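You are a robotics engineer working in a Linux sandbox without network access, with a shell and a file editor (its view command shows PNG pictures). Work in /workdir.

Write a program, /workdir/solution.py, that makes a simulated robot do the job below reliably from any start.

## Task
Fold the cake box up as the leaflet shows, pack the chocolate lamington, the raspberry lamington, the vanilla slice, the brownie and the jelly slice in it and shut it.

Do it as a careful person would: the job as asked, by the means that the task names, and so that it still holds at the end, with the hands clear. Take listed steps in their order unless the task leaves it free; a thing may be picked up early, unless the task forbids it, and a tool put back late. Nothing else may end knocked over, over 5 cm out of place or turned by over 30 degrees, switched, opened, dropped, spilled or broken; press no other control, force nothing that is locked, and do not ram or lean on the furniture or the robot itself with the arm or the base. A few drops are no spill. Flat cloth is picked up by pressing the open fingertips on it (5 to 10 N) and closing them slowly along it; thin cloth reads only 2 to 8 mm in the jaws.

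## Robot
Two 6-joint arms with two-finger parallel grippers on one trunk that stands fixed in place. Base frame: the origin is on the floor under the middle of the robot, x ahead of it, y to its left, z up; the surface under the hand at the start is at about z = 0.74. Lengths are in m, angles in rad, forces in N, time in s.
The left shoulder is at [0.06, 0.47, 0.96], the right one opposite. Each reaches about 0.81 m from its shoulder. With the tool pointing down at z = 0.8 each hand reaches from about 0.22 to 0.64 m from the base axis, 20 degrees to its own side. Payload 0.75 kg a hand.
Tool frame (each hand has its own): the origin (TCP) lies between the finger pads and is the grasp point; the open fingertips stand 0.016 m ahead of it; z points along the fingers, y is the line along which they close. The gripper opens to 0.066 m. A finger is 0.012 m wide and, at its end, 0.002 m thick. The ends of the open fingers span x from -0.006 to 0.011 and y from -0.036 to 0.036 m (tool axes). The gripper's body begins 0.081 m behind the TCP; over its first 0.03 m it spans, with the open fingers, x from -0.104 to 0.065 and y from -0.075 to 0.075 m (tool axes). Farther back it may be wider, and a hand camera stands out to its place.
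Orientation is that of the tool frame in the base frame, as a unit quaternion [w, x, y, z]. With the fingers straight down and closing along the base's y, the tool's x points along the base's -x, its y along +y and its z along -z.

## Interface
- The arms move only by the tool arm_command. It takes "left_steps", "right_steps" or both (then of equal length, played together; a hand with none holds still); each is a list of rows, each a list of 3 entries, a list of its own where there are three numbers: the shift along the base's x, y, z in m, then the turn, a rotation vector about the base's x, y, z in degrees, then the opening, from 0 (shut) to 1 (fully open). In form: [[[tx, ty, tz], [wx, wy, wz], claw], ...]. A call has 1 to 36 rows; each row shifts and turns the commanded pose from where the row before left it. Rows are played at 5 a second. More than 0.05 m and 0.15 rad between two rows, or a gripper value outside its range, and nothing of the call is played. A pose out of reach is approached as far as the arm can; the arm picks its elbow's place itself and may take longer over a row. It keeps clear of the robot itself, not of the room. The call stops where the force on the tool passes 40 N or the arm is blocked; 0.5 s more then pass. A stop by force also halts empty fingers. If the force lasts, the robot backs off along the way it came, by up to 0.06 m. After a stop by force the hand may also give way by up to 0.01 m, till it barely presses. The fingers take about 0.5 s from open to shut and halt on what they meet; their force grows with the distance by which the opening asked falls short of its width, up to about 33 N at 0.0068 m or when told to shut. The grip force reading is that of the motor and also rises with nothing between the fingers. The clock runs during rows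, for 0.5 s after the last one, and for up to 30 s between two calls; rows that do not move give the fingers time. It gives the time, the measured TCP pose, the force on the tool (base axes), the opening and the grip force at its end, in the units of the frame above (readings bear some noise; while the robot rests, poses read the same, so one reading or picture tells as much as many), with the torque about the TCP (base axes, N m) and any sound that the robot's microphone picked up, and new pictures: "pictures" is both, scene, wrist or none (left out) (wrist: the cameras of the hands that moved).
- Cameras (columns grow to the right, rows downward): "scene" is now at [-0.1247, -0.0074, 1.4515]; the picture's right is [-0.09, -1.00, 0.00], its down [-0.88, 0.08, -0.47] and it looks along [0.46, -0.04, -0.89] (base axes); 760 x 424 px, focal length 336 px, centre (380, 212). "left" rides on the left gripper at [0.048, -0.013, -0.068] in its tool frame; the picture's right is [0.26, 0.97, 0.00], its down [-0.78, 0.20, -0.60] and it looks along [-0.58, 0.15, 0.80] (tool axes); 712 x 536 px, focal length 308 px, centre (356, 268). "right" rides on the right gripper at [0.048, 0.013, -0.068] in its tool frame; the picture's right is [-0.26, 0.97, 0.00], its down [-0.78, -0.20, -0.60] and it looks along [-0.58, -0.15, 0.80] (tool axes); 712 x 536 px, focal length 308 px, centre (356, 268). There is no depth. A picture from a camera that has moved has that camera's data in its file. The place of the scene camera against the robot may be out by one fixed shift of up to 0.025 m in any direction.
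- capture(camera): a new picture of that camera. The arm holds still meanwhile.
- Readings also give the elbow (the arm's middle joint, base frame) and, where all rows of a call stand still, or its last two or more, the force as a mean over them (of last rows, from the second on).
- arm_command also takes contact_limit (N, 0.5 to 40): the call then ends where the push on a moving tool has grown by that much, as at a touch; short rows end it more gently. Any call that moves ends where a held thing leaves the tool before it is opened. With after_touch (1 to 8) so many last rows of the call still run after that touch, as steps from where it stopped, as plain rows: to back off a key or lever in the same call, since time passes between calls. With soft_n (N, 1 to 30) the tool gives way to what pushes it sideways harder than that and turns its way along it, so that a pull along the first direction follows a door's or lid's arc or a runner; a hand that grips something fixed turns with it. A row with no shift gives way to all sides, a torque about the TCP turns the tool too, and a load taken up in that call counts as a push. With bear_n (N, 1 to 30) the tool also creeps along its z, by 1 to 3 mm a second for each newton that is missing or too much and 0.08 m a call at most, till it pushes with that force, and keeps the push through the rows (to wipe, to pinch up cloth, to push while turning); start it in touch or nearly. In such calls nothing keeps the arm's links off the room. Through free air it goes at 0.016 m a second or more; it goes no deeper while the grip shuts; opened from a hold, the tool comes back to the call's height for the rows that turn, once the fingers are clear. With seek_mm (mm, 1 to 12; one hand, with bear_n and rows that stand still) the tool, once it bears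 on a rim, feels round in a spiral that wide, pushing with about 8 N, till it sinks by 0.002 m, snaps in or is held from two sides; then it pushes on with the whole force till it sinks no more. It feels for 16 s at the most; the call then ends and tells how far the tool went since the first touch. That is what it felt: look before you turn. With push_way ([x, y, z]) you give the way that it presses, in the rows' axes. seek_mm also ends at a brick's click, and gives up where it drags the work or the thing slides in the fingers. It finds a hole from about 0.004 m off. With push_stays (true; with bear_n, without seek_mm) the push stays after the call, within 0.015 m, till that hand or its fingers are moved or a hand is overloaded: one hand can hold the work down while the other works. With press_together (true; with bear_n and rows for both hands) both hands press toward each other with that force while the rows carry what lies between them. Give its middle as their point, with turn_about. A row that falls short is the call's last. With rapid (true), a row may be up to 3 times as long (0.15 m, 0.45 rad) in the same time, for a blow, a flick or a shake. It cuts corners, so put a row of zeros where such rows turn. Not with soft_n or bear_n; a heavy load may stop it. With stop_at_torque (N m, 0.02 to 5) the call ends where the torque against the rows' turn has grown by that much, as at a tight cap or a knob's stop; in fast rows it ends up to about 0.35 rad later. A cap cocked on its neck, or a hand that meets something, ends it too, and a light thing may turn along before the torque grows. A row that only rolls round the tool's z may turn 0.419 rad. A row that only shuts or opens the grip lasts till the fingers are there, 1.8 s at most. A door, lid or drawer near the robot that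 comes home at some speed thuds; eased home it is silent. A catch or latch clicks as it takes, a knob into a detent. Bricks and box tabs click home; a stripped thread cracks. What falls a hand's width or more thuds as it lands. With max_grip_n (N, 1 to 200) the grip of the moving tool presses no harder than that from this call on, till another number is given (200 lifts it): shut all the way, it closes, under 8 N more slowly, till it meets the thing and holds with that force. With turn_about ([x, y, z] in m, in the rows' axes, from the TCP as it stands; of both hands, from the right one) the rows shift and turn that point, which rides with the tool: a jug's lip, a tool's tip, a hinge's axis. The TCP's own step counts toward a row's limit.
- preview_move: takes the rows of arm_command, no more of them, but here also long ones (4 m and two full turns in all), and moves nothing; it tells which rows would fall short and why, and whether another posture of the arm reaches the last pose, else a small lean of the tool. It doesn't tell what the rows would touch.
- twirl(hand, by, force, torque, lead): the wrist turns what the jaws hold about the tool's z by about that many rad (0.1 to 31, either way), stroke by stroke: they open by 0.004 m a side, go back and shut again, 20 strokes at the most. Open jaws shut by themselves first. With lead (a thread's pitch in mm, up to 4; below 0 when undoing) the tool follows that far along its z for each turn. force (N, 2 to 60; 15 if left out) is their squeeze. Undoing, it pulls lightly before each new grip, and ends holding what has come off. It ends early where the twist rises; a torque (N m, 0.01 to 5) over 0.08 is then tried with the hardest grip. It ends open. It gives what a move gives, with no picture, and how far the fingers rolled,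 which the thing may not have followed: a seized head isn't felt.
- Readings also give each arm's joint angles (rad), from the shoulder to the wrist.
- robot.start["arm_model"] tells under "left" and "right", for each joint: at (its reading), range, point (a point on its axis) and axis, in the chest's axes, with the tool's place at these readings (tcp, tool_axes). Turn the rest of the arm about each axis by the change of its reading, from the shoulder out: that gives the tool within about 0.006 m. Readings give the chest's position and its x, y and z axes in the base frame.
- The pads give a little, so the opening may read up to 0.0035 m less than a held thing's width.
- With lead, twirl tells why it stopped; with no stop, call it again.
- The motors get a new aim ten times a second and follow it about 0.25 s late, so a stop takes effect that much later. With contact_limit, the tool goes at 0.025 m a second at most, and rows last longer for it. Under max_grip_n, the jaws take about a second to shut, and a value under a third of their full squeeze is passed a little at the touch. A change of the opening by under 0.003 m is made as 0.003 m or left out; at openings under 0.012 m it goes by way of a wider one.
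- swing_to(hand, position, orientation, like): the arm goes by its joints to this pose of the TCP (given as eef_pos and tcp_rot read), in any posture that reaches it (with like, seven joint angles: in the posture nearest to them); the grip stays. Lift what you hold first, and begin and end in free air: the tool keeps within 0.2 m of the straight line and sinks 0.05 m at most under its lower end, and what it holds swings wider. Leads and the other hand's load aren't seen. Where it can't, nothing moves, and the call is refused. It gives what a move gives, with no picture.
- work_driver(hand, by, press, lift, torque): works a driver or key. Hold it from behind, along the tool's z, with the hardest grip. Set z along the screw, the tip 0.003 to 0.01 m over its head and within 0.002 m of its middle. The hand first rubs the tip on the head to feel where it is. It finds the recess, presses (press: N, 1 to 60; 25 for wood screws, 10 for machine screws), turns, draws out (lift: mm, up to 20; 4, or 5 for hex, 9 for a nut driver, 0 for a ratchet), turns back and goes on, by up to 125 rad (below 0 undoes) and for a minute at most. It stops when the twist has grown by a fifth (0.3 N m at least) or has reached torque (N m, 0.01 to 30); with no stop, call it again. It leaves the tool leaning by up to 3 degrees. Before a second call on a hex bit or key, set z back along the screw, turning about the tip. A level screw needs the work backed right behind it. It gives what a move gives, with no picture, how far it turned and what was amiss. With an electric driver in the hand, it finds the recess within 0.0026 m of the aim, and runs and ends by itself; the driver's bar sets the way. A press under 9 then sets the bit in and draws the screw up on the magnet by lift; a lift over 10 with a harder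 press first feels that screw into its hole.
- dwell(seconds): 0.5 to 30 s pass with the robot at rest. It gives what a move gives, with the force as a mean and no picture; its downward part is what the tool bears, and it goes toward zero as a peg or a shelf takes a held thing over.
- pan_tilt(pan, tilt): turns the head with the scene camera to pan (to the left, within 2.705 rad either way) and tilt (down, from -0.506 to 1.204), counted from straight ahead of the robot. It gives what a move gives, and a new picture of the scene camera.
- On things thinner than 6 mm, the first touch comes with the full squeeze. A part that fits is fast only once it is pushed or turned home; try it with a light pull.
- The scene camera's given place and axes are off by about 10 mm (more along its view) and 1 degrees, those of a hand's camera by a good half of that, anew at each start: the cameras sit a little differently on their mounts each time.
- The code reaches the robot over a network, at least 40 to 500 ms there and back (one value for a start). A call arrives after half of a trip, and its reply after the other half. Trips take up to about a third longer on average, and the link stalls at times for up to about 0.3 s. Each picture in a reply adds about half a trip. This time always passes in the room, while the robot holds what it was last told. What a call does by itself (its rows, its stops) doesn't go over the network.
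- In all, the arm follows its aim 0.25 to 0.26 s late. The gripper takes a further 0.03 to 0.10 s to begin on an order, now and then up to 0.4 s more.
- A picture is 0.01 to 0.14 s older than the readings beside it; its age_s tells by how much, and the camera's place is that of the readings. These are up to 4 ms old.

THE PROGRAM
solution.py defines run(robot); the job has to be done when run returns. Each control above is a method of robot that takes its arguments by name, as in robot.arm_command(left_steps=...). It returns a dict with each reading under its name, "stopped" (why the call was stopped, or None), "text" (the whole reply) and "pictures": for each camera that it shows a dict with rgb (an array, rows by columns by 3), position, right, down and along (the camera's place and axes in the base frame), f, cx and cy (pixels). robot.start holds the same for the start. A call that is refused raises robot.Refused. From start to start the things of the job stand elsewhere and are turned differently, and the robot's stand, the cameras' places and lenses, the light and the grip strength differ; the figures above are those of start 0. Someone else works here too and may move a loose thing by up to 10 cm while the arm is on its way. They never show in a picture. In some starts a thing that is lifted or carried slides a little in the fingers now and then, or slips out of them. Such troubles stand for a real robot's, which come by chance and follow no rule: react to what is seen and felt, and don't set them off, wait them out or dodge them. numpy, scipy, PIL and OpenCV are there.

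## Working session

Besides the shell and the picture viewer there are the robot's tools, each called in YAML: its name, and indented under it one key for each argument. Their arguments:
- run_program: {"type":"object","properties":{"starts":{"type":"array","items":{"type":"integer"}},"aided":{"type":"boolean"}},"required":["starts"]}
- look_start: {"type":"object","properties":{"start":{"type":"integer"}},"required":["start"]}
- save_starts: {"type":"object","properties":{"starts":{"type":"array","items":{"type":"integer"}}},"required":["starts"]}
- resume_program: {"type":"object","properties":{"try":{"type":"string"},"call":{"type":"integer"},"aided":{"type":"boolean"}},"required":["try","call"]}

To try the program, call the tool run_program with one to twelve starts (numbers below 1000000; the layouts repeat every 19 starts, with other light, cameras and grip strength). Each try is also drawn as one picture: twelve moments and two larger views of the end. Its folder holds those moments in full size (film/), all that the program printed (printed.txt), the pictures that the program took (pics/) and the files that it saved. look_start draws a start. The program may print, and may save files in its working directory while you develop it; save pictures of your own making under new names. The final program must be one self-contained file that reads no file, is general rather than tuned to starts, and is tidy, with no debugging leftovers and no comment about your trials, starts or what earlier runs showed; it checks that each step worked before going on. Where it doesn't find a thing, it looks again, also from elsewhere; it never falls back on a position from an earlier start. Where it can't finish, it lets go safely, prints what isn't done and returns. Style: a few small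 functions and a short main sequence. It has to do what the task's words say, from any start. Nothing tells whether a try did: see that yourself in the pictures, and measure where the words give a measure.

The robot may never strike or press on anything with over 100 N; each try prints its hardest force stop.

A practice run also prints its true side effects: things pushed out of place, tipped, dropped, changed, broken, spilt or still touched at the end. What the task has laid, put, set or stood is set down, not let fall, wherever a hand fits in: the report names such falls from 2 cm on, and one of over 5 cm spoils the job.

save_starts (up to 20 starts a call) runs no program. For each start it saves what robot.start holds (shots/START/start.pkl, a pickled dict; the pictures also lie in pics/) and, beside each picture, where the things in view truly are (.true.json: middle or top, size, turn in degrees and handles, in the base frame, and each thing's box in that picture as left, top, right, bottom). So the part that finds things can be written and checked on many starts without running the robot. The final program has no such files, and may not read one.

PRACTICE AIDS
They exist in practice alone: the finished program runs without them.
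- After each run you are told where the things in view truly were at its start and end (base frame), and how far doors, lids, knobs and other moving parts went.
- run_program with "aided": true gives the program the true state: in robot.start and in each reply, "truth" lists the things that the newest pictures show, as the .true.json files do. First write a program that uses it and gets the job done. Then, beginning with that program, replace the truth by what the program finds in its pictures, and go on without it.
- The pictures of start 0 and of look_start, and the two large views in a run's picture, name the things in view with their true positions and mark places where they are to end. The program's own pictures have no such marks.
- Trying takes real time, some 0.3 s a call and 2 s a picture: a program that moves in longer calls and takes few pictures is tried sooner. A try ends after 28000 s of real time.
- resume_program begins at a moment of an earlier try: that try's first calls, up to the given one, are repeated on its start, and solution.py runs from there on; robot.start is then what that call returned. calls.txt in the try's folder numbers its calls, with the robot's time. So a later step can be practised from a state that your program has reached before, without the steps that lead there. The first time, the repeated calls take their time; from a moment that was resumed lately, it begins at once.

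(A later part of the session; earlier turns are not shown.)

run_program:
  starts: [5,6,11,13,17,1,2,4,8,16]
  aided: true

```text
start 5: the program ran to its end; ended at 910 s after 449 calls; force stops 3, the hardest at 49 N; side effects: none; picture: runs/066_start5/film.png
truly, at the start (base frame, m): cake box middle [0.461, 0.304, 0.741], turned -14.0 degrees; chocolate lamington middle [0.418, -0.237, 0.764], turned 27.0 degrees; cake box inside top [0.461, 0.306, 0.743], turned -14.0 degrees; raspberry lamington middle [0.486, -0.202, 0.764], turned 27.0 degrees; vanilla slice middle [0.379, -0.162, 0.763], turned 27.0 degrees; brownie middle [0.447, -0.126, 0.762], turned 27.0 degrees; jelly slice middle [0.358, -0.071, 0.763], turned 27.0 degrees; cake board middle [0.413, -0.144, 0.745], turned 27.0 degrees; cake box left front ear middle [0.316, 0.215, 0.741], turned to -0.0 degrees (shut 90.0, open 0.0); cake box inner wall middle [0.416, 0.128, 0.741], turned to -0.0 degrees (shut 90.0, open 0.0); cake box wall top middle [0.423, 0.156, 0.741], turned to -0.0 degrees (shut 90.0, open 0.0); cake box front wall middle [0.43, 0.185, 0.741], turned to -0.0 degrees (shut 90.0, open 0.0); cake box left side middle [0.347, 0.334, 0.741], turned to 0.0 degrees (shut 90.0, open 0.0); cake box right front ear middle [0.545, 0.156, 0.741], turned to -0.0 degrees (shut 90.0, open 0.0); cake box right side middle [0.575, 0.275, 0.741], turned to 0.0 degrees (shut 90.0, open 0.0)
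truly, at the end (base frame, m): cake box middle [0.373, 0.336, 0.741], turned 8.0 degrees; chocolate lamington middle [0.418, -0.237, 0.764], turned 27.0 degrees; cake box inside top [0.372, 0.337, 0.743], turned 8.0 degrees; raspberry lamington middle [0.486, -0.202, 0.764], turned 27.0 degrees; vanilla slice middle [0.379, -0.162, 0.763], turned 27.0 degrees; brownie middle [0.447, -0.126, 0.762], turned 27.0 degrees; jelly slice middle [0.358, -0.071, 0.763], turned 27.0 degrees; cake box wall top middle [0.386, 0.243, 0.795], turned to 80.3 degrees (shut 90.0, open 0.0); cake box left side middle [0.281, 0.323, 0.768], turned to 88.6 degrees (shut 90.0, open 0.0); cake box inner wall middle [0.386, 0.247, 0.77], turned to 98.9 degrees (shut 90.0, open 0.0); cake box left front ear middle [0.324, 0.234, 0.769], turned to 89.7 degrees (shut 90.0, open 0.0); cake box front wall middle [0.387, 0.24, 0.768], turned to 89.5 degrees (shut 90.0, open 0.0); cake box left back ear middle [0.296, 0.423, 0.769], turned to 81.6 degrees (shut 90.0, open 0.0); cake box right side middle [0.464, 0.349, 0.768], turned to 89.3 degrees (shut 90.0, open 0.0); cake box right back ear middle [0.421, 0.438, 0.768], turned to 87.3 degrees (shut 90.0, open 0.0); cake box back wall middle [0.355, 0.455, 0.753], turned to 26.0 degrees (shut 90.0, open 0.0)
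truly, parts that move: cake box left front ear turns from 90 (shut) to 0 (open) degrees: -0 at the start, -20.4 to 118.9 on the way, 89.7 at the end; cake box inner wall turns from 90 (shut) to 0 (open) degrees: -0 at the start, -0 to 107.2 on the way, 98.9 at the end; cake box wall top turns from 90 (shut) to 0 (open) degrees: -0 at the start, -0 to 96.5 on the way, 80.3 at the end; cake box front wall turns from 90 (shut) to 0 (open) degrees: -0 at the start, -0 to 92 on the way, 89.5 at the end; cake box left side turns from 90 (shut) to 0 (open) degrees: 0 at the start, -0.1 to 143.5 on the way, 88.6 at the end; cake box right front ear turns from 90 (shut) to 0 (open) degrees: -0 at the start, -18.1 to 132.2 on the way, 89.6 at the end; cake box right side turns from 90 (shut) to 0 (open) degrees: 0 at the start, -0.1 to 143.9 on the way, 89.3 at the end; cake box left lid wing turns from 90 (shut) to 0 (open) degrees: 0 at the start, 0 to 0.5 on the way, 0.5 at the end
07:52:47
FAILED the right lid wing is not folded
RS=89 LS=89 RFE=90 LFE=90 RBE=87 LBE=82 FW=90 WT=80 IW=99 BW=26 RW=100 real 1196 cpu 27 calls 449

start 6: the program ran to its end; ended at 1203 s after 599 calls; force stops 1, the hardest at 41 N; side effects: none; picture: runs/066_start6/film.png
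truly, at the start (base frame, m): cake box middle [0.478, 0.206, 0.741], turned -12.0 degrees; chocolate lamington middle [0.371, -0.081, 0.764], turned -116.0 degrees; cake box inside top [0.478, 0.208, 0.743], turned -12.0 degrees; raspberry lamington middle [0.337, -0.15, 0.764], turned -116.0 degrees; vanilla slice middle [0.447, -0.118, 0.763], turned -116.0 degrees; brownie middle [0.414, -0.187, 0.762], turned -116.0 degrees; jelly slice middle [0.518, -0.178, 0.763], turned -116.0 degrees; cake box left front ear middle [0.337, 0.111, 0.741], turned to -0.0 degrees (shut 90.0, open 0.0); cake box left side middle [0.362, 0.231, 0.741], turned to 0.0 degrees (shut 90.0, open 0.0); cake box front wall middle [0.452, 0.086, 0.741], turned to -0.0 degrees (shut 90.0, open 0.0); cake box wall top middle [0.446, 0.056, 0.741], turned to -0.0 degrees (shut 90.0, open 0.0); cake board middle [0.431, -0.152, 0.745], turned -116.0 degrees; cake box inner wall middle [0.44, 0.028, 0.741], turned to -0.0 degrees (shut 90.0, open 0.0); cake box right front ear middle [0.568, 0.061, 0.741], turned to -0.0 degrees (shut 90.0, open 0.0); cake box left back ear middle [0.388, 0.351, 0.741], turned to 0.0 degrees (shut 90.0, open 0.0); cake box right side middle [0.594, 0.181, 0.741], turned to 0.0 degrees (shut 90.0, open 0.0)
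truly, at the end (base frame, m): cake box middle [0.321, 0.221, 0.741], turned 10.0 degrees; chocolate lamington middle [0.293, 0.176, 0.757], turned 10.0 degrees; cake box inside top [0.32, 0.223, 0.743], turned 10.0 degrees; raspberry lamington middle [0.355, 0.19, 0.757], turned 9.0 degrees; vanilla slice middle [0.317, 0.249, 0.77], turned 3.0 degrees; brownie middle [0.414, -0.187, 0.762], turned -116.0 degrees; jelly slice middle [0.518, -0.178, 0.763], turned -116.0 degrees; cake box lid flap middle [0.263, 0.539, 0.844], turned to 56.9 degrees (shut 90.0, open 0.0); cake box right lid wing middle [0.362, 0.461, 0.812], turned to 100.0 degrees (shut 90.0, open 0.0); cake box lid middle [0.279, 0.45, 0.792], turned to -1.5 degrees (shut 90.0, open 0.0); cake box left lid wing middle [0.198, 0.431, 0.812], turned to 100.5 degrees (shut 90.0, open 0.0); cake box right back ear middle [0.365, 0.327, 0.768], turned to 83.6 degrees (shut 90.0, open 0.0); cake box back wall middle [0.299, 0.341, 0.751], turned to 21.3 degrees (shut 90.0, open 0.0); cake box left back ear middle [0.241, 0.306, 0.769], turned to 81.6 degrees (shut 90.0, open 0.0); cake board middle [0.431, -0.152, 0.745], turned -116.0 degrees; cake box right side middle [0.411, 0.237, 0.768], turned to 90.0 degrees (shut 90.0, open 0.0)
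truly, parts that move: cake box left front ear turns from 90 (shut) to 0 (open) degrees: -0 at the start, -12.3 to 136.2 on the way, 89.9 at the end; cake box left side turns from 90 (shut) to 0 (open) degrees: 0 at the start, -0.1 to 139.9 on the way, 88.6 at the end; cake box front wall turns from 90 (shut) to 0 (open) degrees: -0 at the start, -0.5 to 91.9 on the way, 89.6 at the end; cake box wall top turns from 90 (shut) to 0 (open) degrees: -0 at the start, -0 to 97.1 on the way, 80 at the end; cake box inner wall turns from 90 (shut) to 0 (open) degrees: -0 at the start, -0 to 108.6 on the way, 99.1 at the end; cake box right front ear turns from 90 (shut) to 0 (open) degrees: -0 at the start, -14.8 to 129.2 on the way, 89.6 at the end; cake box left back ear turns from 90 (shut) to 0 (open) degrees: 0 at the start, -10.9 to 137.4 on the way, 81.6 at the end; cake box right side turns from 90 (shut) to 0 (open) degrees: 0 at the start, -0.2 to 141.1 on the way, 90 at the end
07:53:40
FAILED the vanilla slice is not to be seen
RS=90 LS=89 RFE=90 LFE=90 RBE=84 LBE=82 FW=90 WT=80 IW=99 BW=21 FL=57 RW=100 LW=100 real 1532 cpu 36 calls 599

start 11: the program ran to its end; ended at 1315 s after 696 calls; force stops 2, the hardest at 48 N; side effects: none; picture: runs/066_start11/film.png
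truly, at the start (base frame, m): cake box middle [0.4, 0.2, 0.741], turned -11.0 degrees; chocolate lamington middle [0.451, -0.136, 0.764], turned -54.0 degrees; cake box inside top [0.401, 0.202, 0.743], turned -11.0 degrees; raspberry lamington middle [0.496, -0.199, 0.764], turned -54.0 degrees; vanilla slice middle [0.519, -0.086, 0.763], turned -54.0 degrees; brownie middle [0.565, -0.149, 0.762], turned -54.0 degrees; jelly slice middle [0.606, -0.052, 0.763], turned -54.0 degrees; cake board middle [0.542, -0.117, 0.745], turned -54.0 degrees; cake box front wall middle [0.377, 0.079, 0.741], turned to -0.0 degrees (shut 90.0, open 0.0); cake box left front ear middle [0.261, 0.102, 0.741], turned to -0.0 degrees (shut 90.0, open 0.0); cake box inner wall middle [0.366, 0.021, 0.741], turned to -0.0 degrees (shut 90.0, open 0.0); cake box wall top middle [0.371, 0.05, 0.741], turned to -0.0 degrees (shut 90.0, open 0.0); cake box left side middle [0.284, 0.222, 0.741], turned to 0.0 degrees (shut 90.0, open 0.0); cake box right front ear middle [0.493, 0.057, 0.741], turned to -0.0 degrees (shut 90.0, open 0.0); cake box right side middle [0.516, 0.177, 0.741], turned to 0.0 degrees (shut 90.0, open 0.0); cake box back wall middle [0.424, 0.321, 0.741], turned to -0.0 degrees (shut 90.0, open 0.0)
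truly, at the end (base frame, m): cake box middle [0.325, 0.051, 0.741], turned -7.0 degrees; cake box inside top [0.326, 0.053, 0.743], turned -7.0 degrees
truly, parts that move: cake box front wall turns from 90 (shut) to 0 (open) degrees: -0 at the start, -0.2 to 91.7 on the way, 89.6 at the end; cake box left front ear turns from 90 (shut) to 0 (open) degrees: -0 at the start, -13.3 to 137.4 on the way, 89.6 at the end; cake box inner wall turns from 90 (shut) to 0 (open) degrees: -0 at the start, -0 to 108 on the way, 99 at the end; cake box wall top turns from 90 (shut) to 0 (open) degrees: -0 at the start, -0.1 to 97.1 on the way, 80.2 at the end; cake box left side turns from 90 (shut) to 0 (open) degrees: 0 at the start, -0.1 to 140.4 on the way, 89.4 at the end; cake box right front ear turns from 90 (shut) to 0 (open) degrees: -0 at the start, -13.8 to 134.5 on the way, 89.6 at the end; cake box right side turns from 90 (shut) to 0 (open) degrees: 0 at the start, -0.1 to 140.6 on the way, 89.4 at the end; cake box back wall turns from 90 (shut) to 0 (open) degrees: -0 at the start, -2.9 to 90.5 on the way, 87.8 at the end
07:53:14
DONE
RS=89 LS=89 RFE=90 LFE=90 RBE=90 LBE=90 FW=90 WT=80 IW=99 BW=88 LID=93 FL=86 RW=99 LW=100 real 1746 cpu 41 calls 696

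start 13: the program ran to its end; ended at 1101 s after 561 calls; force stops 6, the hardest at 50 N; side effects: none; picture: runs/066_start13/film.png
truly, at the start (base frame, m): cake box middle [0.43, 0.323, 0.741], turned -15.0 degrees; chocolate lamington middle [0.491, -0.108, 0.764], turned 53.0 degrees; cake box inside top [0.43, 0.325, 0.743], turned -15.0 degrees; raspberry lamington middle [0.538, -0.046, 0.764], turned 53.0 degrees; vanilla slice middle [0.424, -0.056, 0.763], turned 53.0 degrees; brownie middle [0.47, 0.005, 0.762], turned 53.0 degrees; jelly slice middle [0.366, 0.017, 0.763], turned 53.0 degrees; cake box left side middle [0.315, 0.354, 0.741], turned to 0.0 degrees (shut 90.0, open 0.0); cake box front wall middle [0.398, 0.204, 0.741], turned to -0.0 degrees (shut 90.0, open 0.0); cake box left front ear middle [0.284, 0.236, 0.741], turned to -0.0 degrees (shut 90.0, open 0.0); cake box wall top middle [0.39, 0.175, 0.741], turned to -0.0 degrees (shut 90.0, open 0.0); cake box inner wall middle [0.382, 0.147, 0.741], turned to -0.0 degrees (shut 90.0, open 0.0); cake box back wall middle [0.461, 0.443, 0.741], turned to -0.0 degrees (shut 90.0, open 0.0); cake box right side middle [0.544, 0.293, 0.741], turned to 0.0 degrees (shut 90.0, open 0.0); cake box left back ear middle [0.347, 0.472, 0.741], turned to 0.0 degrees (shut 90.0, open 0.0); cake box right front ear middle [0.512, 0.175, 0.741], turned to -0.0 degrees (shut 90.0, open 0.0)
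truly, at the end (base frame, m): cake box middle [0.362, 0.411, 0.742], turned -16.0 degrees; chocolate lamington middle [0.491, -0.108, 0.764], turned 53.0 degrees; cake box inside top [0.363, 0.412, 0.743], turned -16.0 degrees; raspberry lamington middle [0.538, -0.046, 0.764], turned 53.0 degrees; vanilla slice middle [0.424, -0.056, 0.763], turned 53.0 degrees; brownie middle [0.47, 0.005, 0.762], turned 53.0 degrees; jelly slice middle [0.366, 0.017, 0.763], turned 53.0 degrees; cake box inner wall middle [0.333, 0.308, 0.8], turned to 59.3 degrees (shut 90.0, open 0.0); cake box wall top middle [0.326, 0.286, 0.786], turned to 44.5 degrees (shut 90.0, open 0.0); cake box left side middle [0.271, 0.437, 0.768], turned to 82.8 degrees (shut 90.0, open 0.0); cake box left front ear middle [0.272, 0.335, 0.771], turned to 81.2 degrees (shut 90.0, open 0.0); cake box front wall middle [0.331, 0.302, 0.762], turned to 50.1 degrees (shut 90.0, open 0.0); cake box right front ear middle [0.399, 0.299, 0.771], turned to 81.4 degrees (shut 90.0, open 0.0); cake box right side middle [0.453, 0.385, 0.768], turned to 83.0 degrees (shut 90.0, open 0.0); cake box right back ear middle [0.46, 0.496, 0.771], turned to 56.9 degrees (shut 90.0, open 0.0); cake box left back ear middle [0.305, 0.555, 0.768], turned to -0.9 degrees (shut 90.0, open 0.0)
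truly, parts that move: cake box left side turns from 90 (shut) to 0 (open) degrees: 0 at the start, -0.3 to 140.3 on the way, 82.8 at the end; cake box front wall turns from 90 (shut) to 0 (open) degrees: -0 at the start, -0.1 to 92.6 on the way, 50.1 at the end; cake box left front ear turns from 90 (shut) to 0 (open) degrees: -0 at the start, -13.8 to 133.5 on the way, 81.2 at the end; cake box wall top turns from 90 (shut) to 0 (open) degrees: -0 at the start, -0 to 88.5 on the way, 44.5 at the end; cake box inner wall turns from 90 (shut) to 0 (open) degrees: -0 at the start, -0 to 108.9 on the way, 59.3 at the end; cake box back wall turns from 90 (shut) to 0 (open) degrees: -0 at the start, -3 to 0.9 on the way, -0 at the end; cake box right side turns from 90 (shut) to 0 (open) degrees: 0 at the start, -0.5 to 139 on the way, 83 at the end; cake box left back ear turns from 90 (shut) to 0 (open) degrees: 0 at the start, -11.6 to 1.3 on the way, -0.9 at the end
07:52:49
FAILED the right back ear is not folded
RS=83 LS=83 RFE=81 LFE=81 RBE=57 FW=50 WT=44 IW=59 real 1464 cpu 32 calls 561

start 17: the program ran to its end; ended at 1550 s after 765 calls; force stops 6, the hardest at 50 N; side effects: none; picture: runs/066_start17/film.png
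truly, at the start (base frame, m): cake box middle [0.415, 0.272, 0.741], turned -11.0 degrees; chocolate lamington middle [0.443, -0.066, 0.764], turned -164.0 degrees; cake box inside top [0.415, 0.274, 0.743], turned -11.0 degrees; raspberry lamington middle [0.369, -0.087, 0.764], turned -164.0 degrees; vanilla slice middle [0.466, -0.147, 0.763], turned -164.0 degrees; brownie middle [0.392, -0.169, 0.762], turned -164.0 degrees; jelly slice middle [0.469, -0.24, 0.763], turned -164.0 degrees; cake box front wall middle [0.39, 0.151, 0.741], turned to -0.0 degrees (shut 90.0, open 0.0); cake box wall top middle [0.385, 0.122, 0.741], turned to -0.0 degrees (shut 90.0, open 0.0); cake box inner wall middle [0.379, 0.093, 0.741], turned to -0.0 degrees (shut 90.0, open 0.0); cake box left front ear middle [0.275, 0.175, 0.741], turned to -0.0 degrees (shut 90.0, open 0.0); cake box left side middle [0.299, 0.296, 0.741], turned to 0.0 degrees (shut 90.0, open 0.0); cake box right front ear middle [0.506, 0.129, 0.741], turned to -0.0 degrees (shut 90.0, open 0.0); cake box right side middle [0.531, 0.249, 0.741], turned to 0.0 degrees (shut 90.0, open 0.0); cake board middle [0.43, -0.158, 0.745], turned -164.0 degrees; cake box back wall middle [0.439, 0.393, 0.741], turned to -0.0 degrees (shut 90.0, open 0.0)
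truly, at the end (base frame, m): cake box middle [0.333, 0.117, 0.741], turned 7.0 degrees; chocolate lamington middle [0.302, 0.072, 0.757], turned -173.0 degrees; cake box inside top [0.333, 0.118, 0.743], turned 7.0 degrees; raspberry lamington middle [0.37, 0.084, 0.757], turned -172.0 degrees; vanilla slice middle [0.334, 0.144, 0.756], turned -169.0 degrees; brownie middle [0.377, 0.15, 0.755], turned -171.0 degrees; jelly slice middle [0.282, 0.139, 0.756], turned -174.0 degrees; cake board middle [0.43, -0.158, 0.745], turned -164.0 degrees
truly, parts that move: cake box front wall turns from 90 (shut) to 0 (open) degrees: -0 at the start, -0.2 to 92.2 on the way, 89.6 at the end; cake box wall top turns from 90 (shut) to 0 (open) degrees: -0 at the start, -0 to 93.3 on the way, 78.1 at the end; cake box inner wall turns from 90 (shut) to 0 (open) degrees: -0 at the start, -0 to 108.7 on the way, 101 at the end; cake box left front ear turns from 90 (shut) to 0 (open) degrees: -0 at the start, -8.1 to 137 on the way, 89.6 at the end; cake box left side turns from 90 (shut) to 0 (open) degrees: 0 at the start, -0.5 to 138.1 on the way, 89.4 at the end; cake box right front ear turns from 90 (shut) to 0 (open) degrees: -0 at the start, -9.5 to 135.4 on the way, 89.6 at the end; cake box right side turns from 90 (shut) to 0 (open) degrees: 0 at the start, -0.4 to 138.6 on the way, 89.4 at the end; cake box back wall turns from 90 (shut) to 0 (open) degrees: -0 at the start, -2.9 to 90.5 on the way, 88.4 at the end
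07:53:39
DONE
RS=89 LS=89 RFE=90 LFE=90 RBE=89 LBE=89 FW=90 WT=78 IW=101 BW=88 LID=93 FL=87 RW=99 LW=98 real 1974 cpu 49 calls 765

start 1: the program ran to its end; ended at 754 s after 357 calls; force stops 0; side effects: none; picture: runs/066_start1/film.png
truly, at the start (base frame, m): cake box middle [0.421, 0.373, 0.741], turned 8.0 degrees; chocolate lamington middle [0.385, -0.116, 0.764], turned -11.0 degrees; cake box inside top [0.42, 0.375, 0.743], turned 8.0 degrees; raspberry lamington middle [0.46, -0.13, 0.764], turned -11.0 degrees; vanilla slice middle [0.4, -0.032, 0.763], turned -11.0 degrees; brownie middle [0.476, -0.047, 0.762], turned -11.0 degrees; jelly slice middle [0.439, 0.052, 0.763], turned -11.0 degrees; cake box left front ear middle [0.321, 0.235, 0.741], turned to -0.0 degrees (shut 90.0, open 0.0); cake box wall top middle [0.442, 0.222, 0.741], turned to -0.0 degrees (shut 90.0, open 0.0); cake box front wall middle [0.438, 0.251, 0.741], turned to -0.0 degrees (shut 90.0, open 0.0); cake box inner wall middle [0.447, 0.193, 0.741], turned to -0.0 degrees (shut 90.0, open 0.0); cake box left side middle [0.304, 0.357, 0.741], turned to 0.0 degrees (shut 90.0, open 0.0); cake box right front ear middle [0.555, 0.269, 0.741], turned to -0.0 degrees (shut 90.0, open 0.0); cake box right side middle [0.538, 0.39, 0.741], turned to 0.0 degrees (shut 90.0, open 0.0); cake board middle [0.438, -0.039, 0.745], turned -11.0 degrees; cake box left back ear middle [0.286, 0.478, 0.741], turned to 0.0 degrees (shut 90.0, open 0.0)
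truly, at the end (base frame, m): cake box middle [0.391, 0.334, 0.741], turned 1.0 degrees; chocolate lamington middle [0.385, -0.116, 0.764], turned -11.0 degrees; cake box inside top [0.391, 0.336, 0.743], turned 1.0 degrees; raspberry lamington middle [0.46, -0.13, 0.764], turned -11.0 degrees; vanilla slice middle [0.4, -0.032, 0.763], turned -11.0 degrees; brownie middle [0.476, -0.047, 0.762], turned -11.0 degrees; jelly slice middle [0.439, 0.052, 0.763], turned -11.0 degrees; cake box wall top middle [0.392, 0.241, 0.795], turned to 79.3 degrees (shut 90.0, open 0.0); cake box left side middle [0.3, 0.333, 0.768], turned to 91.4 degrees (shut 90.0, open 0.0); cake box inner wall middle [0.392, 0.244, 0.77], turned to 99.7 degrees (shut 90.0, open 0.0); cake box front wall middle [0.392, 0.237, 0.768], turned to 89.6 degrees (shut 90.0, open 0.0); cake box left back ear middle [0.329, 0.428, 0.767], turned to 87.3 degrees (shut 90.0, open 0.0); cake box right side middle [0.483, 0.335, 0.768], turned to 90.1 degrees (shut 90.0, open 0.0); cake box right back ear middle [0.452, 0.43, 0.768], turned to 85.8 degrees (shut 90.0, open 0.0); cake box back wall middle [0.39, 0.455, 0.753], turned to 25.2 degrees (shut 90.0, open 0.0); cake box lid middle [0.389, 0.563, 0.801], turned to -1.6 degrees (shut 90.0, open 0.0)
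truly, parts that move: cake box left front ear turns from 90 (shut) to 0 (open) degrees: -0 at the start, -12 to 136.2 on the way, 89.6 at the end; cake box wall top turns from 90 (shut) to 0 (open) degrees: -0 at the start, -0 to 97.1 on the way, 79.3 at the end; cake box front wall turns from 90 (shut) to 0 (open) degrees: -0 at the start, -0 to 92 on the way, 89.6 at the end; cake box inner wall turns from 90 (shut) to 0 (open) degrees: -0 at the start, -0 to 108.7 on the way, 99.7 at the end; cake box left side turns from 90 (shut) to 0 (open) degrees: 0 at the start, -0.1 to 139.8 on the way, 91.4 at the end; cake box right front ear turns from 90 (shut) to 0 (open) degrees: -0 at the start, -17.5 to 130.3 on the way, 78.7 at the end; cake box right side turns from 90 (shut) to 0 (open) degrees: 0 at the start, -0.1 to 143.6 on the way, 90.1 at the end; cake box left back ear turns from 90 (shut) to 0 (open) degrees: 0 at the start, -10.6 to 139.3 on the way, 87.3 at the end
07:53:17
FAILED the right lid wing is not folded
RS=90 LS=91 RFE=79 LFE=90 RBE=86 LBE=87 FW=90 WT=79 IW=100 BW=25 LID=-2 real 980 cpu 24 calls 357

start 2: the program ran to its end; ended at 1643 s after 846 calls; force stops 0; side effects: none; picture: runs/066_start2/film.png
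truly, at the start (base frame, m): cake box middle [0.405, 0.266, 0.741], turned 23.0 degrees; chocolate lamington middle [0.429, -0.068, 0.764], turned -156.0 degrees; cake box inside top [0.405, 0.267, 0.743], turned 23.0 degrees; raspberry lamington middle [0.359, -0.1, 0.764], turned -156.0 degrees; vanilla slice middle [0.464, -0.146, 0.763], turned -156.0 degrees; brownie middle [0.394, -0.177, 0.762], turned -156.0 degrees; jelly slice middle [0.48, -0.237, 0.763], turned -156.0 degrees; cake box left side middle [0.296, 0.22, 0.741], turned to 0.0 degrees (shut 90.0, open 0.0); cake box left front ear middle [0.344, 0.107, 0.741], turned to -0.0 degrees (shut 90.0, open 0.0); cake box front wall middle [0.453, 0.152, 0.741], turned to -0.0 degrees (shut 90.0, open 0.0); cake box wall top middle [0.464, 0.124, 0.741], turned to -0.0 degrees (shut 90.0, open 0.0); cake box inner wall middle [0.476, 0.097, 0.741], turned to -0.0 degrees (shut 90.0, open 0.0); cake box left back ear middle [0.249, 0.333, 0.741], turned to 0.0 degrees (shut 90.0, open 0.0); cake box back wall middle [0.358, 0.379, 0.741], turned to -0.0 degrees (shut 90.0, open 0.0); cake box right side middle [0.514, 0.311, 0.741], turned to 0.0 degrees (shut 90.0, open 0.0); cake box right front ear middle [0.562, 0.198, 0.741], turned to -0.0 degrees (shut 90.0, open 0.0)
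truly, at the end (base frame, m): cake box middle [0.28, 0.388, 0.741], turned 1.0 degrees; chocolate lamington middle [0.24, 0.343, 0.757], turned 2.0 degrees; cake box inside top [0.28, 0.389, 0.743], turned 1.0 degrees; raspberry lamington middle [0.312, 0.352, 0.757], turned 1.0 degrees; vanilla slice middle [0.277, 0.414, 0.756], turned 2.0 degrees; brownie middle [0.328, 0.411, 0.755], turned -177.0 degrees; jelly slice middle [0.345, -0.083, 0.763], turned -156.0 degrees; cake board middle [0.429, -0.161, 0.745], turned -156.0 degrees; cake box right lid wing middle [0.361, 0.619, 0.808], turned to 100.5 degrees (shut 90.0, open 0.0); cake box lid flap middle [0.277, 0.714, 0.837], turned to 56.3 degrees (shut 90.0, open 0.0); cake box lid middle [0.278, 0.621, 0.788], turned to -1.7 degrees (shut 90.0, open 0.0); cake box left lid wing middle [0.195, 0.618, 0.808], turned to 100.4 degrees (shut 90.0, open 0.0); cake box right back ear middle [0.343, 0.486, 0.769], turned to 80.4 degrees (shut 90.0, open 0.0); cake box back wall middle [0.279, 0.509, 0.75], turned to 19.7 degrees (shut 90.0, open 0.0); cake box left back ear middle [0.217, 0.484, 0.768], turned to 82.5 degrees (shut 90.0, open 0.0); cake box right side middle [0.372, 0.389, 0.768], turned to 88.6 degrees (shut 90.0, open 0.0)
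truly, parts that move: cake box left side turns from 90 (shut) to 0 (open) degrees: 0 at the start, -0.1 to 140.2 on the way, 89.4 at the end; cake box left front ear turns from 90 (shut) to 0 (open) degrees: -0 at the start, -13.8 to 134.5 on the way, 89.6 at the end; cake box front wall turns from 90 (shut) to 0 (open) degrees: -0 at the start, -0.7 to 92.2 on the way, 89.6 at the end; cake box wall top turns from 90 (shut) to 0 (open) degrees: -0 at the start, -0 to 97.1 on the way, 79.8 at the end; cake box inner wall turns from 90 (shut) to 0 (open) degrees: -0 at the start, -0 to 108.4 on the way, 99.3 at the end; cake box left back ear turns from 90 (shut) to 0 (open) degrees: 0 at the start, -11.6 to 139.1 on the way, 82.5 at the end; cake box back wall turns from 90 (shut) to 0 (open) degrees: -0 at the start, -11.2 to 88.8 on the way, 19.7 at the end; cake box right side turns from 90 (shut) to 0 (open) degrees: 0 at the start, -0.1 to 140.7 on the way, 88.6 at the end
07:52:45
FAILED the jelly slice is not packed
RS=89 LS=89 RFE=90 LFE=90 RBE=80 LBE=82 FW=90 WT=80 IW=99 BW=20 LID=-2 FL=56 RW=100 LW=100 real 2045 cpu 82 calls 846

start 4: the program ran to its end; ended at 1479 s after 754 calls; force stops 2, the hardest at 48 N; side effects: none; picture: runs/066_start4/film.png
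truly, at the start (base frame, m): cake box middle [0.328, 0.269, 0.741], turned 0.0 degrees; chocolate lamington middle [0.514, -0.019, 0.764], turned 176.0 degrees; cake box inside top [0.328, 0.271, 0.743], turned 0.0 degrees; raspberry lamington middle [0.437, -0.014, 0.764], turned 176.0 degrees; vanilla slice middle [0.508, -0.104, 0.763], turned 176.0 degrees; brownie middle [0.431, -0.099, 0.762], turned 176.0 degrees; jelly slice middle [0.478, -0.192, 0.763], turned 176.0 degrees; cake board middle [0.47, -0.101, 0.745], turned 176.0 degrees; cake box right side middle [0.446, 0.269, 0.741], turned to 0.0 degrees (shut 90.0, open 0.0); leaflet middle [0.649, 0.306, 0.873], turned -96.0 degrees; cake box right back ear middle [0.446, 0.392, 0.741], turned to 0.0 degrees (shut 90.0, open 0.0); cake box back wall middle [0.328, 0.392, 0.741], turned to -0.0 degrees (shut 90.0, open 0.0); cake box right front ear middle [0.446, 0.146, 0.741], turned to -0.0 degrees (shut 90.0, open 0.0); cake box front wall middle [0.328, 0.146, 0.741], turned to -0.0 degrees (shut 90.0, open 0.0); cake box wall top middle [0.328, 0.116, 0.741], turned to -0.0 degrees (shut 90.0, open 0.0); cake box right lid wing middle [0.436, 0.514, 0.741], turned to 0.0 degrees (shut 90.0, open 0.0)
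truly, at the end (base frame, m): cake box middle [0.363, 0.225, 0.741], turned 1.0 degrees; chocolate lamington middle [0.327, 0.184, 0.757], turned 1.0 degrees; cake box inside top [0.363, 0.227, 0.743], turned 1.0 degrees; raspberry lamington middle [0.397, 0.186, 0.757], turned 1.0 degrees; vanilla slice middle [0.356, 0.254, 0.756], turned -4.0 degrees; brownie middle [0.409, 0.257, 0.755], turned 0.0 degrees; jelly slice middle [0.313, 0.253, 0.756], turned 1.0 degrees; cake box back wall middle [0.361, 0.322, 0.768], turned to 89.3 degrees (shut 90.0, open 0.0); cake box left back ear middle [0.299, 0.318, 0.768], turned to 89.6 degrees (shut 90.0, open 0.0); cake box right back ear middle [0.424, 0.32, 0.768], turned to 90.2 degrees (shut 90.0, open 0.0); cake box lid middle [0.363, 0.231, 0.792], turned to 92.0 degrees (shut 90.0, open 0.0)
truly, parts that move: cake box right side turns from 90 (shut) to 0 (open) degrees: 0 at the start, 0 to 140.7 on the way, 89.4 at the end; cake box right back ear turns from 90 (shut) to 0 (open) degrees: 0 at the start, -12.5 to 142.2 on the way, 90.2 at the end; cake box back wall turns from 90 (shut) to 0 (open) degrees: -0 at the start, -2.9 to 90.5 on the way, 89.3 at the end; cake box right front ear turns from 90 (shut) to 0 (open) degrees: -0 at the start, -14 to 133.5 on the way, 89.8 at the end; cake box front wall turns from 90 (shut) to 0 (open) degrees: -0 at the start, -0 to 91.6 on the way, 89.6 at the end; cake box wall top turns from 90 (shut) to 0 (open) degrees: -0 at the start, -0 to 97.1 on the way, 79.4 at the end; cake box right lid wing turns from 90 (shut) to 0 (open) degrees: 0 at the start, 0 to 172 on the way, 99.8 at the end; cake box left side turns from 90 (shut) to 0 (open) degrees: 0 at the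 start, 0 to 138.4 on the way, 89.4 at the end
07:52:49
DONE
RS=89 LS=89 RFE=90 LFE=90 RBE=90 LBE=90 FW=90 WT=79 IW=100 BW=89 LID=92 FL=88 RW=100 LW=100 real 1881 cpu 66 calls 754

start 8: the program ran to its end; ended at 770 s after 373 calls; force stops 2, the hardest at 52 N; side effects: none; picture: runs/066_start8/film.png
truly, at the start (base frame, m): cake box middle [0.381, 0.265, 0.741], turned -4.0 degrees; chocolate lamington middle [0.304, -0.041, 0.764], turned -103.0 degrees; cake box inside top [0.381, 0.266, 0.743], turned -4.0 degrees; raspberry lamington middle [0.286, -0.116, 0.764], turned -103.0 degrees; vanilla slice middle [0.387, -0.06, 0.763], turned -103.0 degrees; brownie middle [0.369, -0.135, 0.762], turned -103.0 degrees; jelly slice middle [0.469, -0.104, 0.763], turned -103.0 degrees; cake box wall top middle [0.369, 0.112, 0.741], turned to -0.0 degrees (shut 90.0, open 0.0); cake box front wall middle [0.371, 0.142, 0.741], turned to -0.0 degrees (shut 90.0, open 0.0); cake box inner wall middle [0.367, 0.082, 0.741], turned to -0.0 degrees (shut 90.0, open 0.0); cake box left front ear middle [0.253, 0.151, 0.741], turned to -0.0 degrees (shut 90.0, open 0.0); cake board middle [0.378, -0.097, 0.745], turned -103.0 degrees; cake box right front ear middle [0.489, 0.133, 0.741], turned to -0.0 degrees (shut 90.0, open 0.0); cake box left side middle [0.263, 0.274, 0.741], turned to 0.0 degrees (shut 90.0, open 0.0); cake box right side middle [0.498, 0.255, 0.741], turned to 0.0 degrees (shut 90.0, open 0.0); cake box back wall middle [0.39, 0.387, 0.741], turned to -0.0 degrees (shut 90.0, open 0.0)
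truly, at the end (base frame, m): cake box middle [0.375, 0.331, 0.741], turned 6.0 degrees; chocolate lamington middle [0.304, -0.041, 0.764], turned -103.0 degrees; cake box inside top [0.375, 0.333, 0.743], turned 6.0 degrees; raspberry lamington middle [0.286, -0.116, 0.764], turned -103.0 degrees; vanilla slice middle [0.387, -0.06, 0.763], turned -103.0 degrees; brownie middle [0.369, -0.135, 0.762], turned -103.0 degrees; jelly slice middle [0.469, -0.104, 0.763], turned -103.0 degrees; cake box wall top middle [0.385, 0.238, 0.795], turned to 79.2 degrees (shut 90.0, open 0.0); cake box left side middle [0.284, 0.321, 0.768], turned to 90.2 degrees (shut 90.0, open 0.0); cake box inner wall middle [0.385, 0.242, 0.77], turned to 99.9 degrees (shut 90.0, open 0.0); cake box front wall middle [0.386, 0.235, 0.768], turned to 89.6 degrees (shut 90.0, open 0.0); cake box left back ear middle [0.303, 0.42, 0.768], turned to 84.7 degrees (shut 90.0, open 0.0); cake box right side middle [0.466, 0.341, 0.768], turned to 89.0 degrees (shut 90.0, open 0.0); cake box right back ear middle [0.427, 0.435, 0.769], turned to 82.7 degrees (shut 90.0, open 0.0); cake box back wall middle [0.362, 0.451, 0.753], turned to 25.4 degrees (shut 90.0, open 0.0); cake box lid middle [0.35, 0.559, 0.801], turned to -2.0 degrees (shut 90.0, open 0.0)
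truly, parts that move: cake box wall top turns from 90 (shut) to 0 (open) degrees: -0 at the start, -0 to 94.9 on the way, 79.2 at the end; cake box front wall turns from 90 (shut) to 0 (open) degrees: -0 at the start, -0.2 to 92.4 on the way, 89.6 at the end; cake box inner wall turns from 90 (shut) to 0 (open) degrees: -0 at the start, -0 to 108.6 on the way, 99.9 at the end; cake box left front ear turns from 90 (shut) to 0 (open) degrees: -0 at the start, -11 to 135.6 on the way, 89.6 at the end; cake box right front ear turns from 90 (shut) to 0 (open) degrees: -0 at the start, -15.9 to 132.9 on the way, 89.6 at the end; cake box left side turns from 90 (shut) to 0 (open) degrees: 0 at the start, -0.1 to 139.3 on the way, 90.2 at the end; cake box right side turns from 90 (shut) to 0 (open) degrees: 0 at the start, -0.1 to 142.9 on the way, 89 at the end; cake box back wall turns from 90 (shut) to 0 (open) degrees: -0 at the start, -2.8 to 88.5 on the way, 25.4 at the end
07:53:17
FAILED the right lid wing is not folded
RS=89 LS=90 RFE=90 LFE=90 RBE=83 LBE=85 FW=90 WT=79 IW=100 BW=25 LID=-2 RW=100 real 1031 cpu 24 calls 373

start 16: the program ran to its end; ended at 1543 s after 780 calls; force stops 2, the hardest at 50 N; side effects: none; picture: runs/066_start16/film.png
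truly, at the start (base frame, m): cake box middle [0.343, 0.17, 0.741], turned 9.0 degrees; chocolate lamington middle [0.384, -0.314, 0.764], turned -17.0 degrees; cake box inside top [0.343, 0.171, 0.743], turned 9.0 degrees; raspberry lamington middle [0.458, -0.336, 0.764], turned -17.0 degrees; vanilla slice middle [0.408, -0.232, 0.763], turned -17.0 degrees; brownie middle [0.482, -0.255, 0.762], turned -17.0 degrees; jelly slice middle [0.456, -0.153, 0.763], turned -17.0 degrees; cake box front wall middle [0.363, 0.048, 0.741], turned to -0.0 degrees (shut 90.0, open 0.0); cake box wall top middle [0.368, 0.018, 0.741], turned to -0.0 degrees (shut 90.0, open 0.0); cake board middle [0.445, -0.243, 0.745], turned -17.0 degrees; cake box inner wall middle [0.372, -0.011, 0.741], turned to -0.0 degrees (shut 90.0, open 0.0); cake box left front ear middle [0.246, 0.03, 0.741], turned to -0.0 degrees (shut 90.0, open 0.0); cake box right front ear middle [0.479, 0.068, 0.741], turned to -0.0 degrees (shut 90.0, open 0.0); cake box left side middle [0.227, 0.151, 0.741], turned to 0.0 degrees (shut 90.0, open 0.0); cake box right side middle [0.46, 0.189, 0.741], turned to 0.0 degrees (shut 90.0, open 0.0); cake box back wall middle [0.324, 0.291, 0.741], turned to -0.0 degrees (shut 90.0, open 0.0)
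truly, at the end (base frame, m): cake box middle [0.308, -0.006, 0.741], turned -7.0 degrees; cake box inside top [0.309, -0.004, 0.743], turned -7.0 degrees; cake board middle [0.445, -0.243, 0.745], turned -17.0 degrees; potted basil middle [0.757, 0.661, 0.88], turned -111.0 degrees; cake box wall top middle [0.296, -0.099, 0.795], turned to 79.3 degrees (shut 90.0, open 0.0); cake box inner wall middle [0.297, -0.095, 0.77], turned to 99.8 degrees (shut 90.0, open 0.0); cake box lid flap middle [0.298, -0.091, 0.768], turned to 86.1 degrees (shut 90.0, open 0.0)
truly, parts that move: cake box front wall turns from 90 (shut) to 0 (open) degrees: -0 at the start, -0.2 to 92.4 on the way, 89.6 at the end; cake box wall top turns from 90 (shut) to 0 (open) degrees: -0 at the start, -0 to 92.7 on the way, 79.3 at the end; cake box inner wall turns from 90 (shut) to 0 (open) degrees: -0 at the start, -0 to 108.3 on the way, 99.8 at the end; cake box left front ear turns from 90 (shut) to 0 (open) degrees: -0 at the start, -12.7 to 135.3 on the way, 89.8 at the end; cake box right front ear turns from 90 (shut) to 0 (open) degrees: -0 at the start, -13.5 to 134.6 on the way, 89.6 at the end; cake box left side turns from 90 (shut) to 0 (open) degrees: 0 at the start, 0 to 140.1 on the way, 91.4 at the end; cake box right side turns from 90 (shut) to 0 (open) degrees: 0 at the start, -0.2 to 140.4 on the way, 91.4 at the end; cake box back wall turns from 90 (shut) to 0 (open) degrees: -0 at the start, -2.9 to 89.7 on the way, 87.8 at the end
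07:53:15
DONE
RS=91 LS=91 RFE=90 LFE=90 RBE=90 LBE=90 FW=90 WT=79 IW=100 BW=88 LID=94 FL=86 RW=103 LW=103 real 2030 cpu 45 calls 780
```

```bash
cd /workdir && ls runs | tail -12 && cat c5_front.py c6_lid.py
```

```text
064_start15
065_start13
066_start1
066_start11
066_start13
066_start16
066_start17
066_start2
066_start4
066_start5
066_start6
066_start8


# ---------------------------------------------------------------- the front and the back

def fold_ear(rig, ear, end=138, hold=20):
    """Works the jaws like a compass: one fingertip pins the box down, the other sweeps the ear in."""
    sx, sy = np.sign(PANELS[ear][1])

    def at(angle, flip, push=0., off=0., up=0.):
        """The sweeping tip stands at this angle from the ear's flat place."""
        r, z = np.interp(angle, (0, 130, 150), (28, 31, 31)), np.interp(angle, (30, 80, 130), (8, 12, 27))
        pin, tip = (carry(rig.box(), (sx * (91.5 + off - v), sy * (93 + u), z + up))
                    for u, v, z in ((12, 63, 3), (r * cos(angle), r * sin(angle), z)))
        y = flip * (tip - pin) / norm(tip - pin)
        x = np.cross(Z, y) / norm(y[:2])
        lean = turn(Y, -flip * sx * sy * np.interp(angle, (90, 130), (24, 8)))
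        return pose(np.c_[x, y, np.cross(x, y)], (pin + tip) / 2 + Z) @ lean, min(66, norm(tip - pin)), -push * Z

    angles = np.linspace(-4, end, 14)
    flip, = arrange(rig, near(385, 350 - 20 * sy), ('left', {flip: [at(a, flip)[0] for a in angles[::4]] for flip in (1, -1)}))
    approach(rig, at(-4, flip, 0, 22, 80)[0])
    rig.settle('left', *at(-4, flip, 0, 22, 55)[:2], tolerance=2)
    rig.settle('left', *at(-4, flip, 0, 10, 10)[:2], tries=1)
    rig.move('left', at(-4, flip, 0, 0, 6), at(-4, flip), mm=4)
    newtons = rig.press('left', *at(-4, flip)[:2], 22)
    say('ear', rig.st('left'), end='')
    for i in range(0, 14, 5):
        rig.move('left', *[at(a, flip, newtons) for a in angles[i:i + 5]])
        say(rig.st('left'), end='')
    rig.wait(hold)
    rig.move('left', *[at(a, flip, newtons / 2) for a in np.linspace(end, 48, 7)], at(48, flip, up=75))
    rig.judge(*[{ear: angle} for angle in (83, 70, 55, 38, 20, 0)])


def put_in_ear(rig, ear):
    """Folds a front ear, after folding its side again if that has sagged."""
    side = PANELS[ear][0]
    if rig.angle(side) < 73 and rig.angle(ear) < 25:
        put_up_side(rig, side)
    fold_ear(rig, ear)


def tip_over(rig, wall, end=87, hold=25, newtons=25):
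    """Bends a flat wall up: holds the box by the top corner of a side and tips it over onto that wall."""
    sy = np.sign(PANELS[wall][1][1])
    corner = carry(inv(rig.hinge(wall)) @ rig.frames()['left side'], (-135.5, 85 * sy, 0))
    grasp = shift(*corner) @ turn(Y, -33) @ turn(Z, 180) @ DOWN

    def at(angle, push=0.):
        F = rig.hinge(wall)
        return F @ turn(Y, angle) @ grasp, 0, push * (.25 * sin(3 * min(angle, 60)) * F[:3, 0] - Z)

    arrange(rig, near(400 - 10 * sy, 350 - 20 * sy), ('left', {0: [at(a)[0] for a in np.linspace(0, end, 5)]}))
    take(rig, inv(rig.box()) @ at(0)[0])
    say('tip', rig.st('left'), end='')
    rig.move('left', at(7), at(14))
    say(rig.st('left'), end='')
    push = rig.press('left', at(14)[0], 0, newtons)
    say(f'push {push:.0f}', rig.st('left'), end='')
    way = [at(a, push * np.interp(a, (35, 70), (1, .5))) for a in np.linspace(14, end, 13)]
    for i in range(0, 12, 3):
        rig.move('left', *way[i:i + 4], degrees=6)
        say(rig.st('left'), end='')
    rig.wait(hold)
    rig.move('left', *[at(a, 4 * a / end) for a in np.linspace(end, 0, 13)[1:]], degrees=8)
    say(rig.st('left'), end='')
    rig.grip('left', 30)
    rig.move('left', (rig.tool('left') @ shift(z=-60), 30), (rig.tool('left') @ shift(z=-80), 66))
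    rig.judge(*[{wall: angle} for angle in ((50, 35, 18, 0) if sy < 0 else (26, 13, 0, 40))])


ROLL = ('front wall', 'wall top', 'inner wall')
LOCKED = {'front wall': 90, 'wall top': 79, 'inner wall': 101, 'right side': 89, 'left side': 90, 'right front ear': 90, 'left front ear': 90}


def crease_top(rig, low=44, end=-37, hold=20):
    """Takes the front wall's rim between the fingertips, with the inner wall deep in the jaws, and bends the wall top over."""
    hand = Jaws(rig, lambda: rig.hinge('front wall'), camera_side=(-1, 0, 0))

    def at(wall, lean, back=-2., push=0., jaws=0.):
        x, z = 53 * cos(wall) + back * sin(lean), 1.5 + 53 * sin(wall) + back * cos(lean)
        return *hand.at(x, z, lean, jaws), -push * Z

    start = rig.angle('front wall')
    arrange(rig, near(385, 370), ('left', {0: [at(start, 90 - start)[0], at(low, end)[0], hand.at(-72, 66, 8, finger=-1)[0]]}))
    approach(rig, at(start, 90 - start, 85)[0])
    start = rig.angle('front wall')
    rig.settle('left', *at(start, 90 - start, 66, jaws=30)[:2])
    rig.settle('left', *at(start, 90 - start, jaws=30)[:2])
    rig.grip('left', 0, 14)
    say('top', rig.st('left'), end='')
    for way in np.linspace((start, 90 - start, -2, 2), (low, end, 4, 5), 15).reshape(3, 5, 4):
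        rig.move('left', *[at(*a) for a in way], degrees=7)
        say(rig.st('left'), end='')
    rig.wait(hold)
    rig.move('left', *[at(*a) for a in np.linspace((low, end, 4), (start, -10, 4), 7)[1:]], degrees=7)
    say(rig.st('left'), end='')
    rig.grip('left', 40)
    hand.leave(80)
    rig.judge(*[dict(zip(ROLL, (start + 2, angle, 1))) for angle in (37, 20, 0, 52)])


def roll_over(rig, hand, slide=33):
    """Rolls the inner wall over the ears and down, with the other finger behind the front wall.

    The inner finger's back takes the wall's edge along. It overshoots, so that the box slides and the front wall stands up.
    """
    def rolling(slope):
        along, lean = np.interp(slope, (45, 90), (39, 45)), 14 * cos(slope)
        x, z = -7 - along * cos(slope) - 1.5 * sin(slope), 54.5 - along * sin(slope) + 1.5 * cos(slope)
        jaws = min(66, (1.5 + 12 * cos(slope) ** 2 - x) / cos(lean))
        return *hand.at(x - slide, z, lean, jaws, -1), 8 * (-Z * np.clip(1.6 - slope / 45, 0, 1) + (.3 - slope / 110) * ahead)

    def edge():
        return carry(inv(hand.F) @ rig.frames()['inner wall'], (0, -205.5, -1.5))[::2]

    approach(rig, hand.at(*edge() + (25, 24), -22, finger=-1)[0])
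    ahead, first, level = rig.box()[:3, 1], np.r_[edge() + (13, -6), -22], np.array([-39 - slide, 66, 8])
    rig.settle('left', *hand.at(*first + [4, 0, 0], finger=-1))
    say('lock', rig.st('left'), end='')
    for u in np.linspace(0, 1, 7)[1:]:
        rig.move('left', (*hand.at(*first + np.array([u, min(1, 1.15 * u), u]) * (level - first), finger=-1), 2 * ahead - 3 * Z), mm=6)
    say(rig.st('left'), end='')
    for slope in (6, -12, 12, -6, 15, 30, 45, 60, 75, 90):
        rig.move('left', rolling(slope), mm=5)
        say(rig.st('left'), end='')


def click_home(rig, hand):
    """Works the tabs along the floor by easing and shutting the jaws, and rocks them till they click into their slots."""
    rig.clicked = False
    rig.grip('left', 0)
    for lean in (-10, 4, -14) * 4:
        for n in range(10):
            say(rig.st('left'), end='')
            if rig.clicked or rig.width('left') < 11.5 and (n or lean == -10):
                break
            rig.grip('left', rig.width('left') + 6)
            rig.grip('left', 0)
        if rig.clicked:
            return
        hand.step(z=np.clip(8 - rig.force('left')[2], -3, 3) * -rig.give('left'), lean=lean - hand.lean(), degrees=3)
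        say('rock', rig.st('left'), end='')


def lock_front(rig):
    hand, rest = Jaws(rig, lambda: rig.hinge('front wall'), camera_side=(-1, 0, 0)), [rig.angle(name) for name in ROLL]
    if sum(rest) > 150:
        raise Failed('the front wall has sprung out of its slots')
    arrange(rig, near(385, 370), ('left', {0: [hand.at(*at, finger=-1)[0] for at in ((50, 100, -22), (-72, 66, 8), (-42, 10, 0))]}))
    roll_over(rig, hand)
    click_home(rig, hand)
    rig.move('left', hand.at(*hand.tip(0)[::2], 0, 0))
    rig.grip('left', 66)
    hand.leave(75)
    rig.disturbed(15, 3, shift(*rig.box()[:3, 1] * 12))
    if not rig.clicked:
        rig.judge(*[dict(zip(ROLL, angles)) for angles in ((55, 52, 57), (90, 79, 100), (70, 60, 80), (55, 45, 30), rest)])
    if rig.clicked or rig.angle('front wall') > 83 and rig.angle('inner wall') > 90:
        rig.firm = tuple(LOCKED)
        for name, angle in LOCKED.items():
            rig.expect(name, angle, .7)
        rig.judge({})


def square(rig, side):
    """Pinches a side that has sagged outward upright again."""
    x = 93 * np.sign(PANELS[side][1][0])
    take(rig, max((shift(x, 0, 34) @ turn(Z, yaw) @ DOWN for yaw in (90, -90)), key=lambda T: rig.margin('left', [rig.box() @ T])), 44)
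    rig.move('left', (rig.tool('left'), 30), (shift(z=60) @ rig.tool('left'), 30))
    rig.judge({side: 84})


# ---------------------------------------------------------------- the lid

def lifted(rig, degrees):
    """The motion that swings the lid up from the table about the back wall's foot."""
    F = rig.hinge('back wall')
    return turn(F[:3, 1], -degrees, F[:3, 3])


def rolled(hand, length, angle, push=0., slack=0., pin=35):
    """Waypoint at which the inner fingertip pins the lid down and the outer finger holds a flap at this angle."""
    lean = np.interp(angle, (70, 120, 140, 160), (-8, -34, -34, -26))
    edge = np.array([pin + length * cos(angle) + 1.5 * sin(angle), length * sin(angle) - 1.5 * cos(angle) - 1.5])
    on_edge = edge @ [cos(lean) - .095 * sin(lean), -sin(lean) - .095 * cos(lean)]
    on_back = (1.5 + pin * sin(angle) + 1.5 * cos(angle)) / sin(angle + lean)
    return *hand.at(-pin, 1.5, lean, slack + (on_edge if angle + lean < 85 else on_back), -1), -push * Z


def fold_flap(rig, flap, end=160, hold=12, newtons=25):
    """Folds a wing or the flap of the raised lid.

    With the outer finger under its edge, the inner fingertip takes the lid down to the table, where it is folded.
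    """
    flat = rig.box() @ shift(z=1.5) @ flat_hinge(flap)
    hand, start = Jaws(rig, lambda: flat), rig.angle('back wall') + rig.angle('lid')
    wing = 'wing' in flap
    length = 42 if wing else 44

    def hovering(slope, up=0., out=0.):
        tip = carry(lifted(rig, slope) @ flat, (length - 75 + out + .35 * slope * wing, 0, 1.5 + up))
        x, y, z = carry(inv(flat), tip)
        return hand.at(x, z, 35 - slope * (not wing), 66, -1, y)

    def poses(style):
        hand.flip, hand.skew = style
        way = [hovering(start, 60, 30), hovering(start), hovering(landing), hand.at(21, 0, 20)]
        way += [forked(hand, length, 28, a) for a in range(45, 126, 20)] + [rolled(hand, length, a) for a in (70, 120, 160) * wing]
        return [waypoint[0] for waypoint in way]

    landing = np.degrees(38 / (PANELS[flap][1][1] - 96.5 - 31 * (not wing)))
    styles = {(flip, skew): poses((flip, skew)) for skew in (0, 20, -20) for flip in (1, -1)}
    (hand.flip, hand.skew), = arrange(rig, near(415, 320, -8) if 'left' in flap else near(385, 325, 4), ('left', styles))
    flat = rig.box() @ shift(z=1.5) @ flat_hinge(flap)
    approach(rig, hovering(start, 60, 30)[0])
    start = rig.angle('back wall') + rig.angle('lid')
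    flat = rig.box() @ shift(z=1.5) @ flat_hinge(flap)
    rig.settle('left', *hovering(start, 12, 26))
    rig.settle('left', *hovering(start, 5, 2), tries=1)
    say('curl', rig.st('left'), end='')
    rig.move('left', *[hovering(slope) for slope in np.linspace(start, landing, 6)], degrees=6)
    say(rig.st('left'), end='')
    for lean, jaws in ((35, 56), (30, 46), (22, 38), (12, 32)):
        rig.move('left', (*hand.at(length - 21, -1, lean, jaws, 1), -4 * Z), mm=4)
        say(rig.st('left'), end='')
    rest = fork(rig, hand, length, 28, 45, 126 if wing else 113, 0)
    grasp = rig.tool('left')
    if wing:
        x, _, z = hand.tip(0)
        flat = flat @ shift(x - z * np.tan(np.radians(hand.lean())))
        rig.move('left', rolled(hand, length, rest, slack=5), mm=5)
        say(rig.st('left'), end='')
        push = rig.press('left', *rolled(hand, length, rest, slack=5)[:2], newtons)
        say(rig.st('left'), end='')
        way = [rolled(hand, length, a, push) for a in np.linspace(rest, end, 13)]
        ironing = [(*hand.at(-24, z, lean, jaws, 1), -push * Z) for z, lean, jaws in ((6, -14, 22), (3, 2, 36))]
        rig.move('left', *way)
        say(push, rig.st('left'), end='')
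        rig.move('left', *ironing)
        say(rig.st('left'), end='')
        rig.wait(hold)
        rig.move('left', ironing[0], *way[:4:-2], rolled(hand, length, 85, slack=5), degrees=7)
        say(rig.st('left'), end='')
        grasp = hand.at(-3, 16, -10)[0]
        rig.move('left', (grasp, 24), (grasp, 0), max_grip_n=15)
    rig.move('left', *[(lifted(rig, slope) @ grasp, 0) for slope in np.linspace(0, start, 6)], degrees=7)
    say(rig.st('left'), end='')
    rig.grip('left', 40)
    rig.move('left', (rig.tool('left') @ shift(z=-70), 40), mm=15)
    rig.judge(*[{flap: angle} for angle in ((96, 80, 64, 45, 22, 0) if wing else (57, 72, 40, 20, 0))])
```

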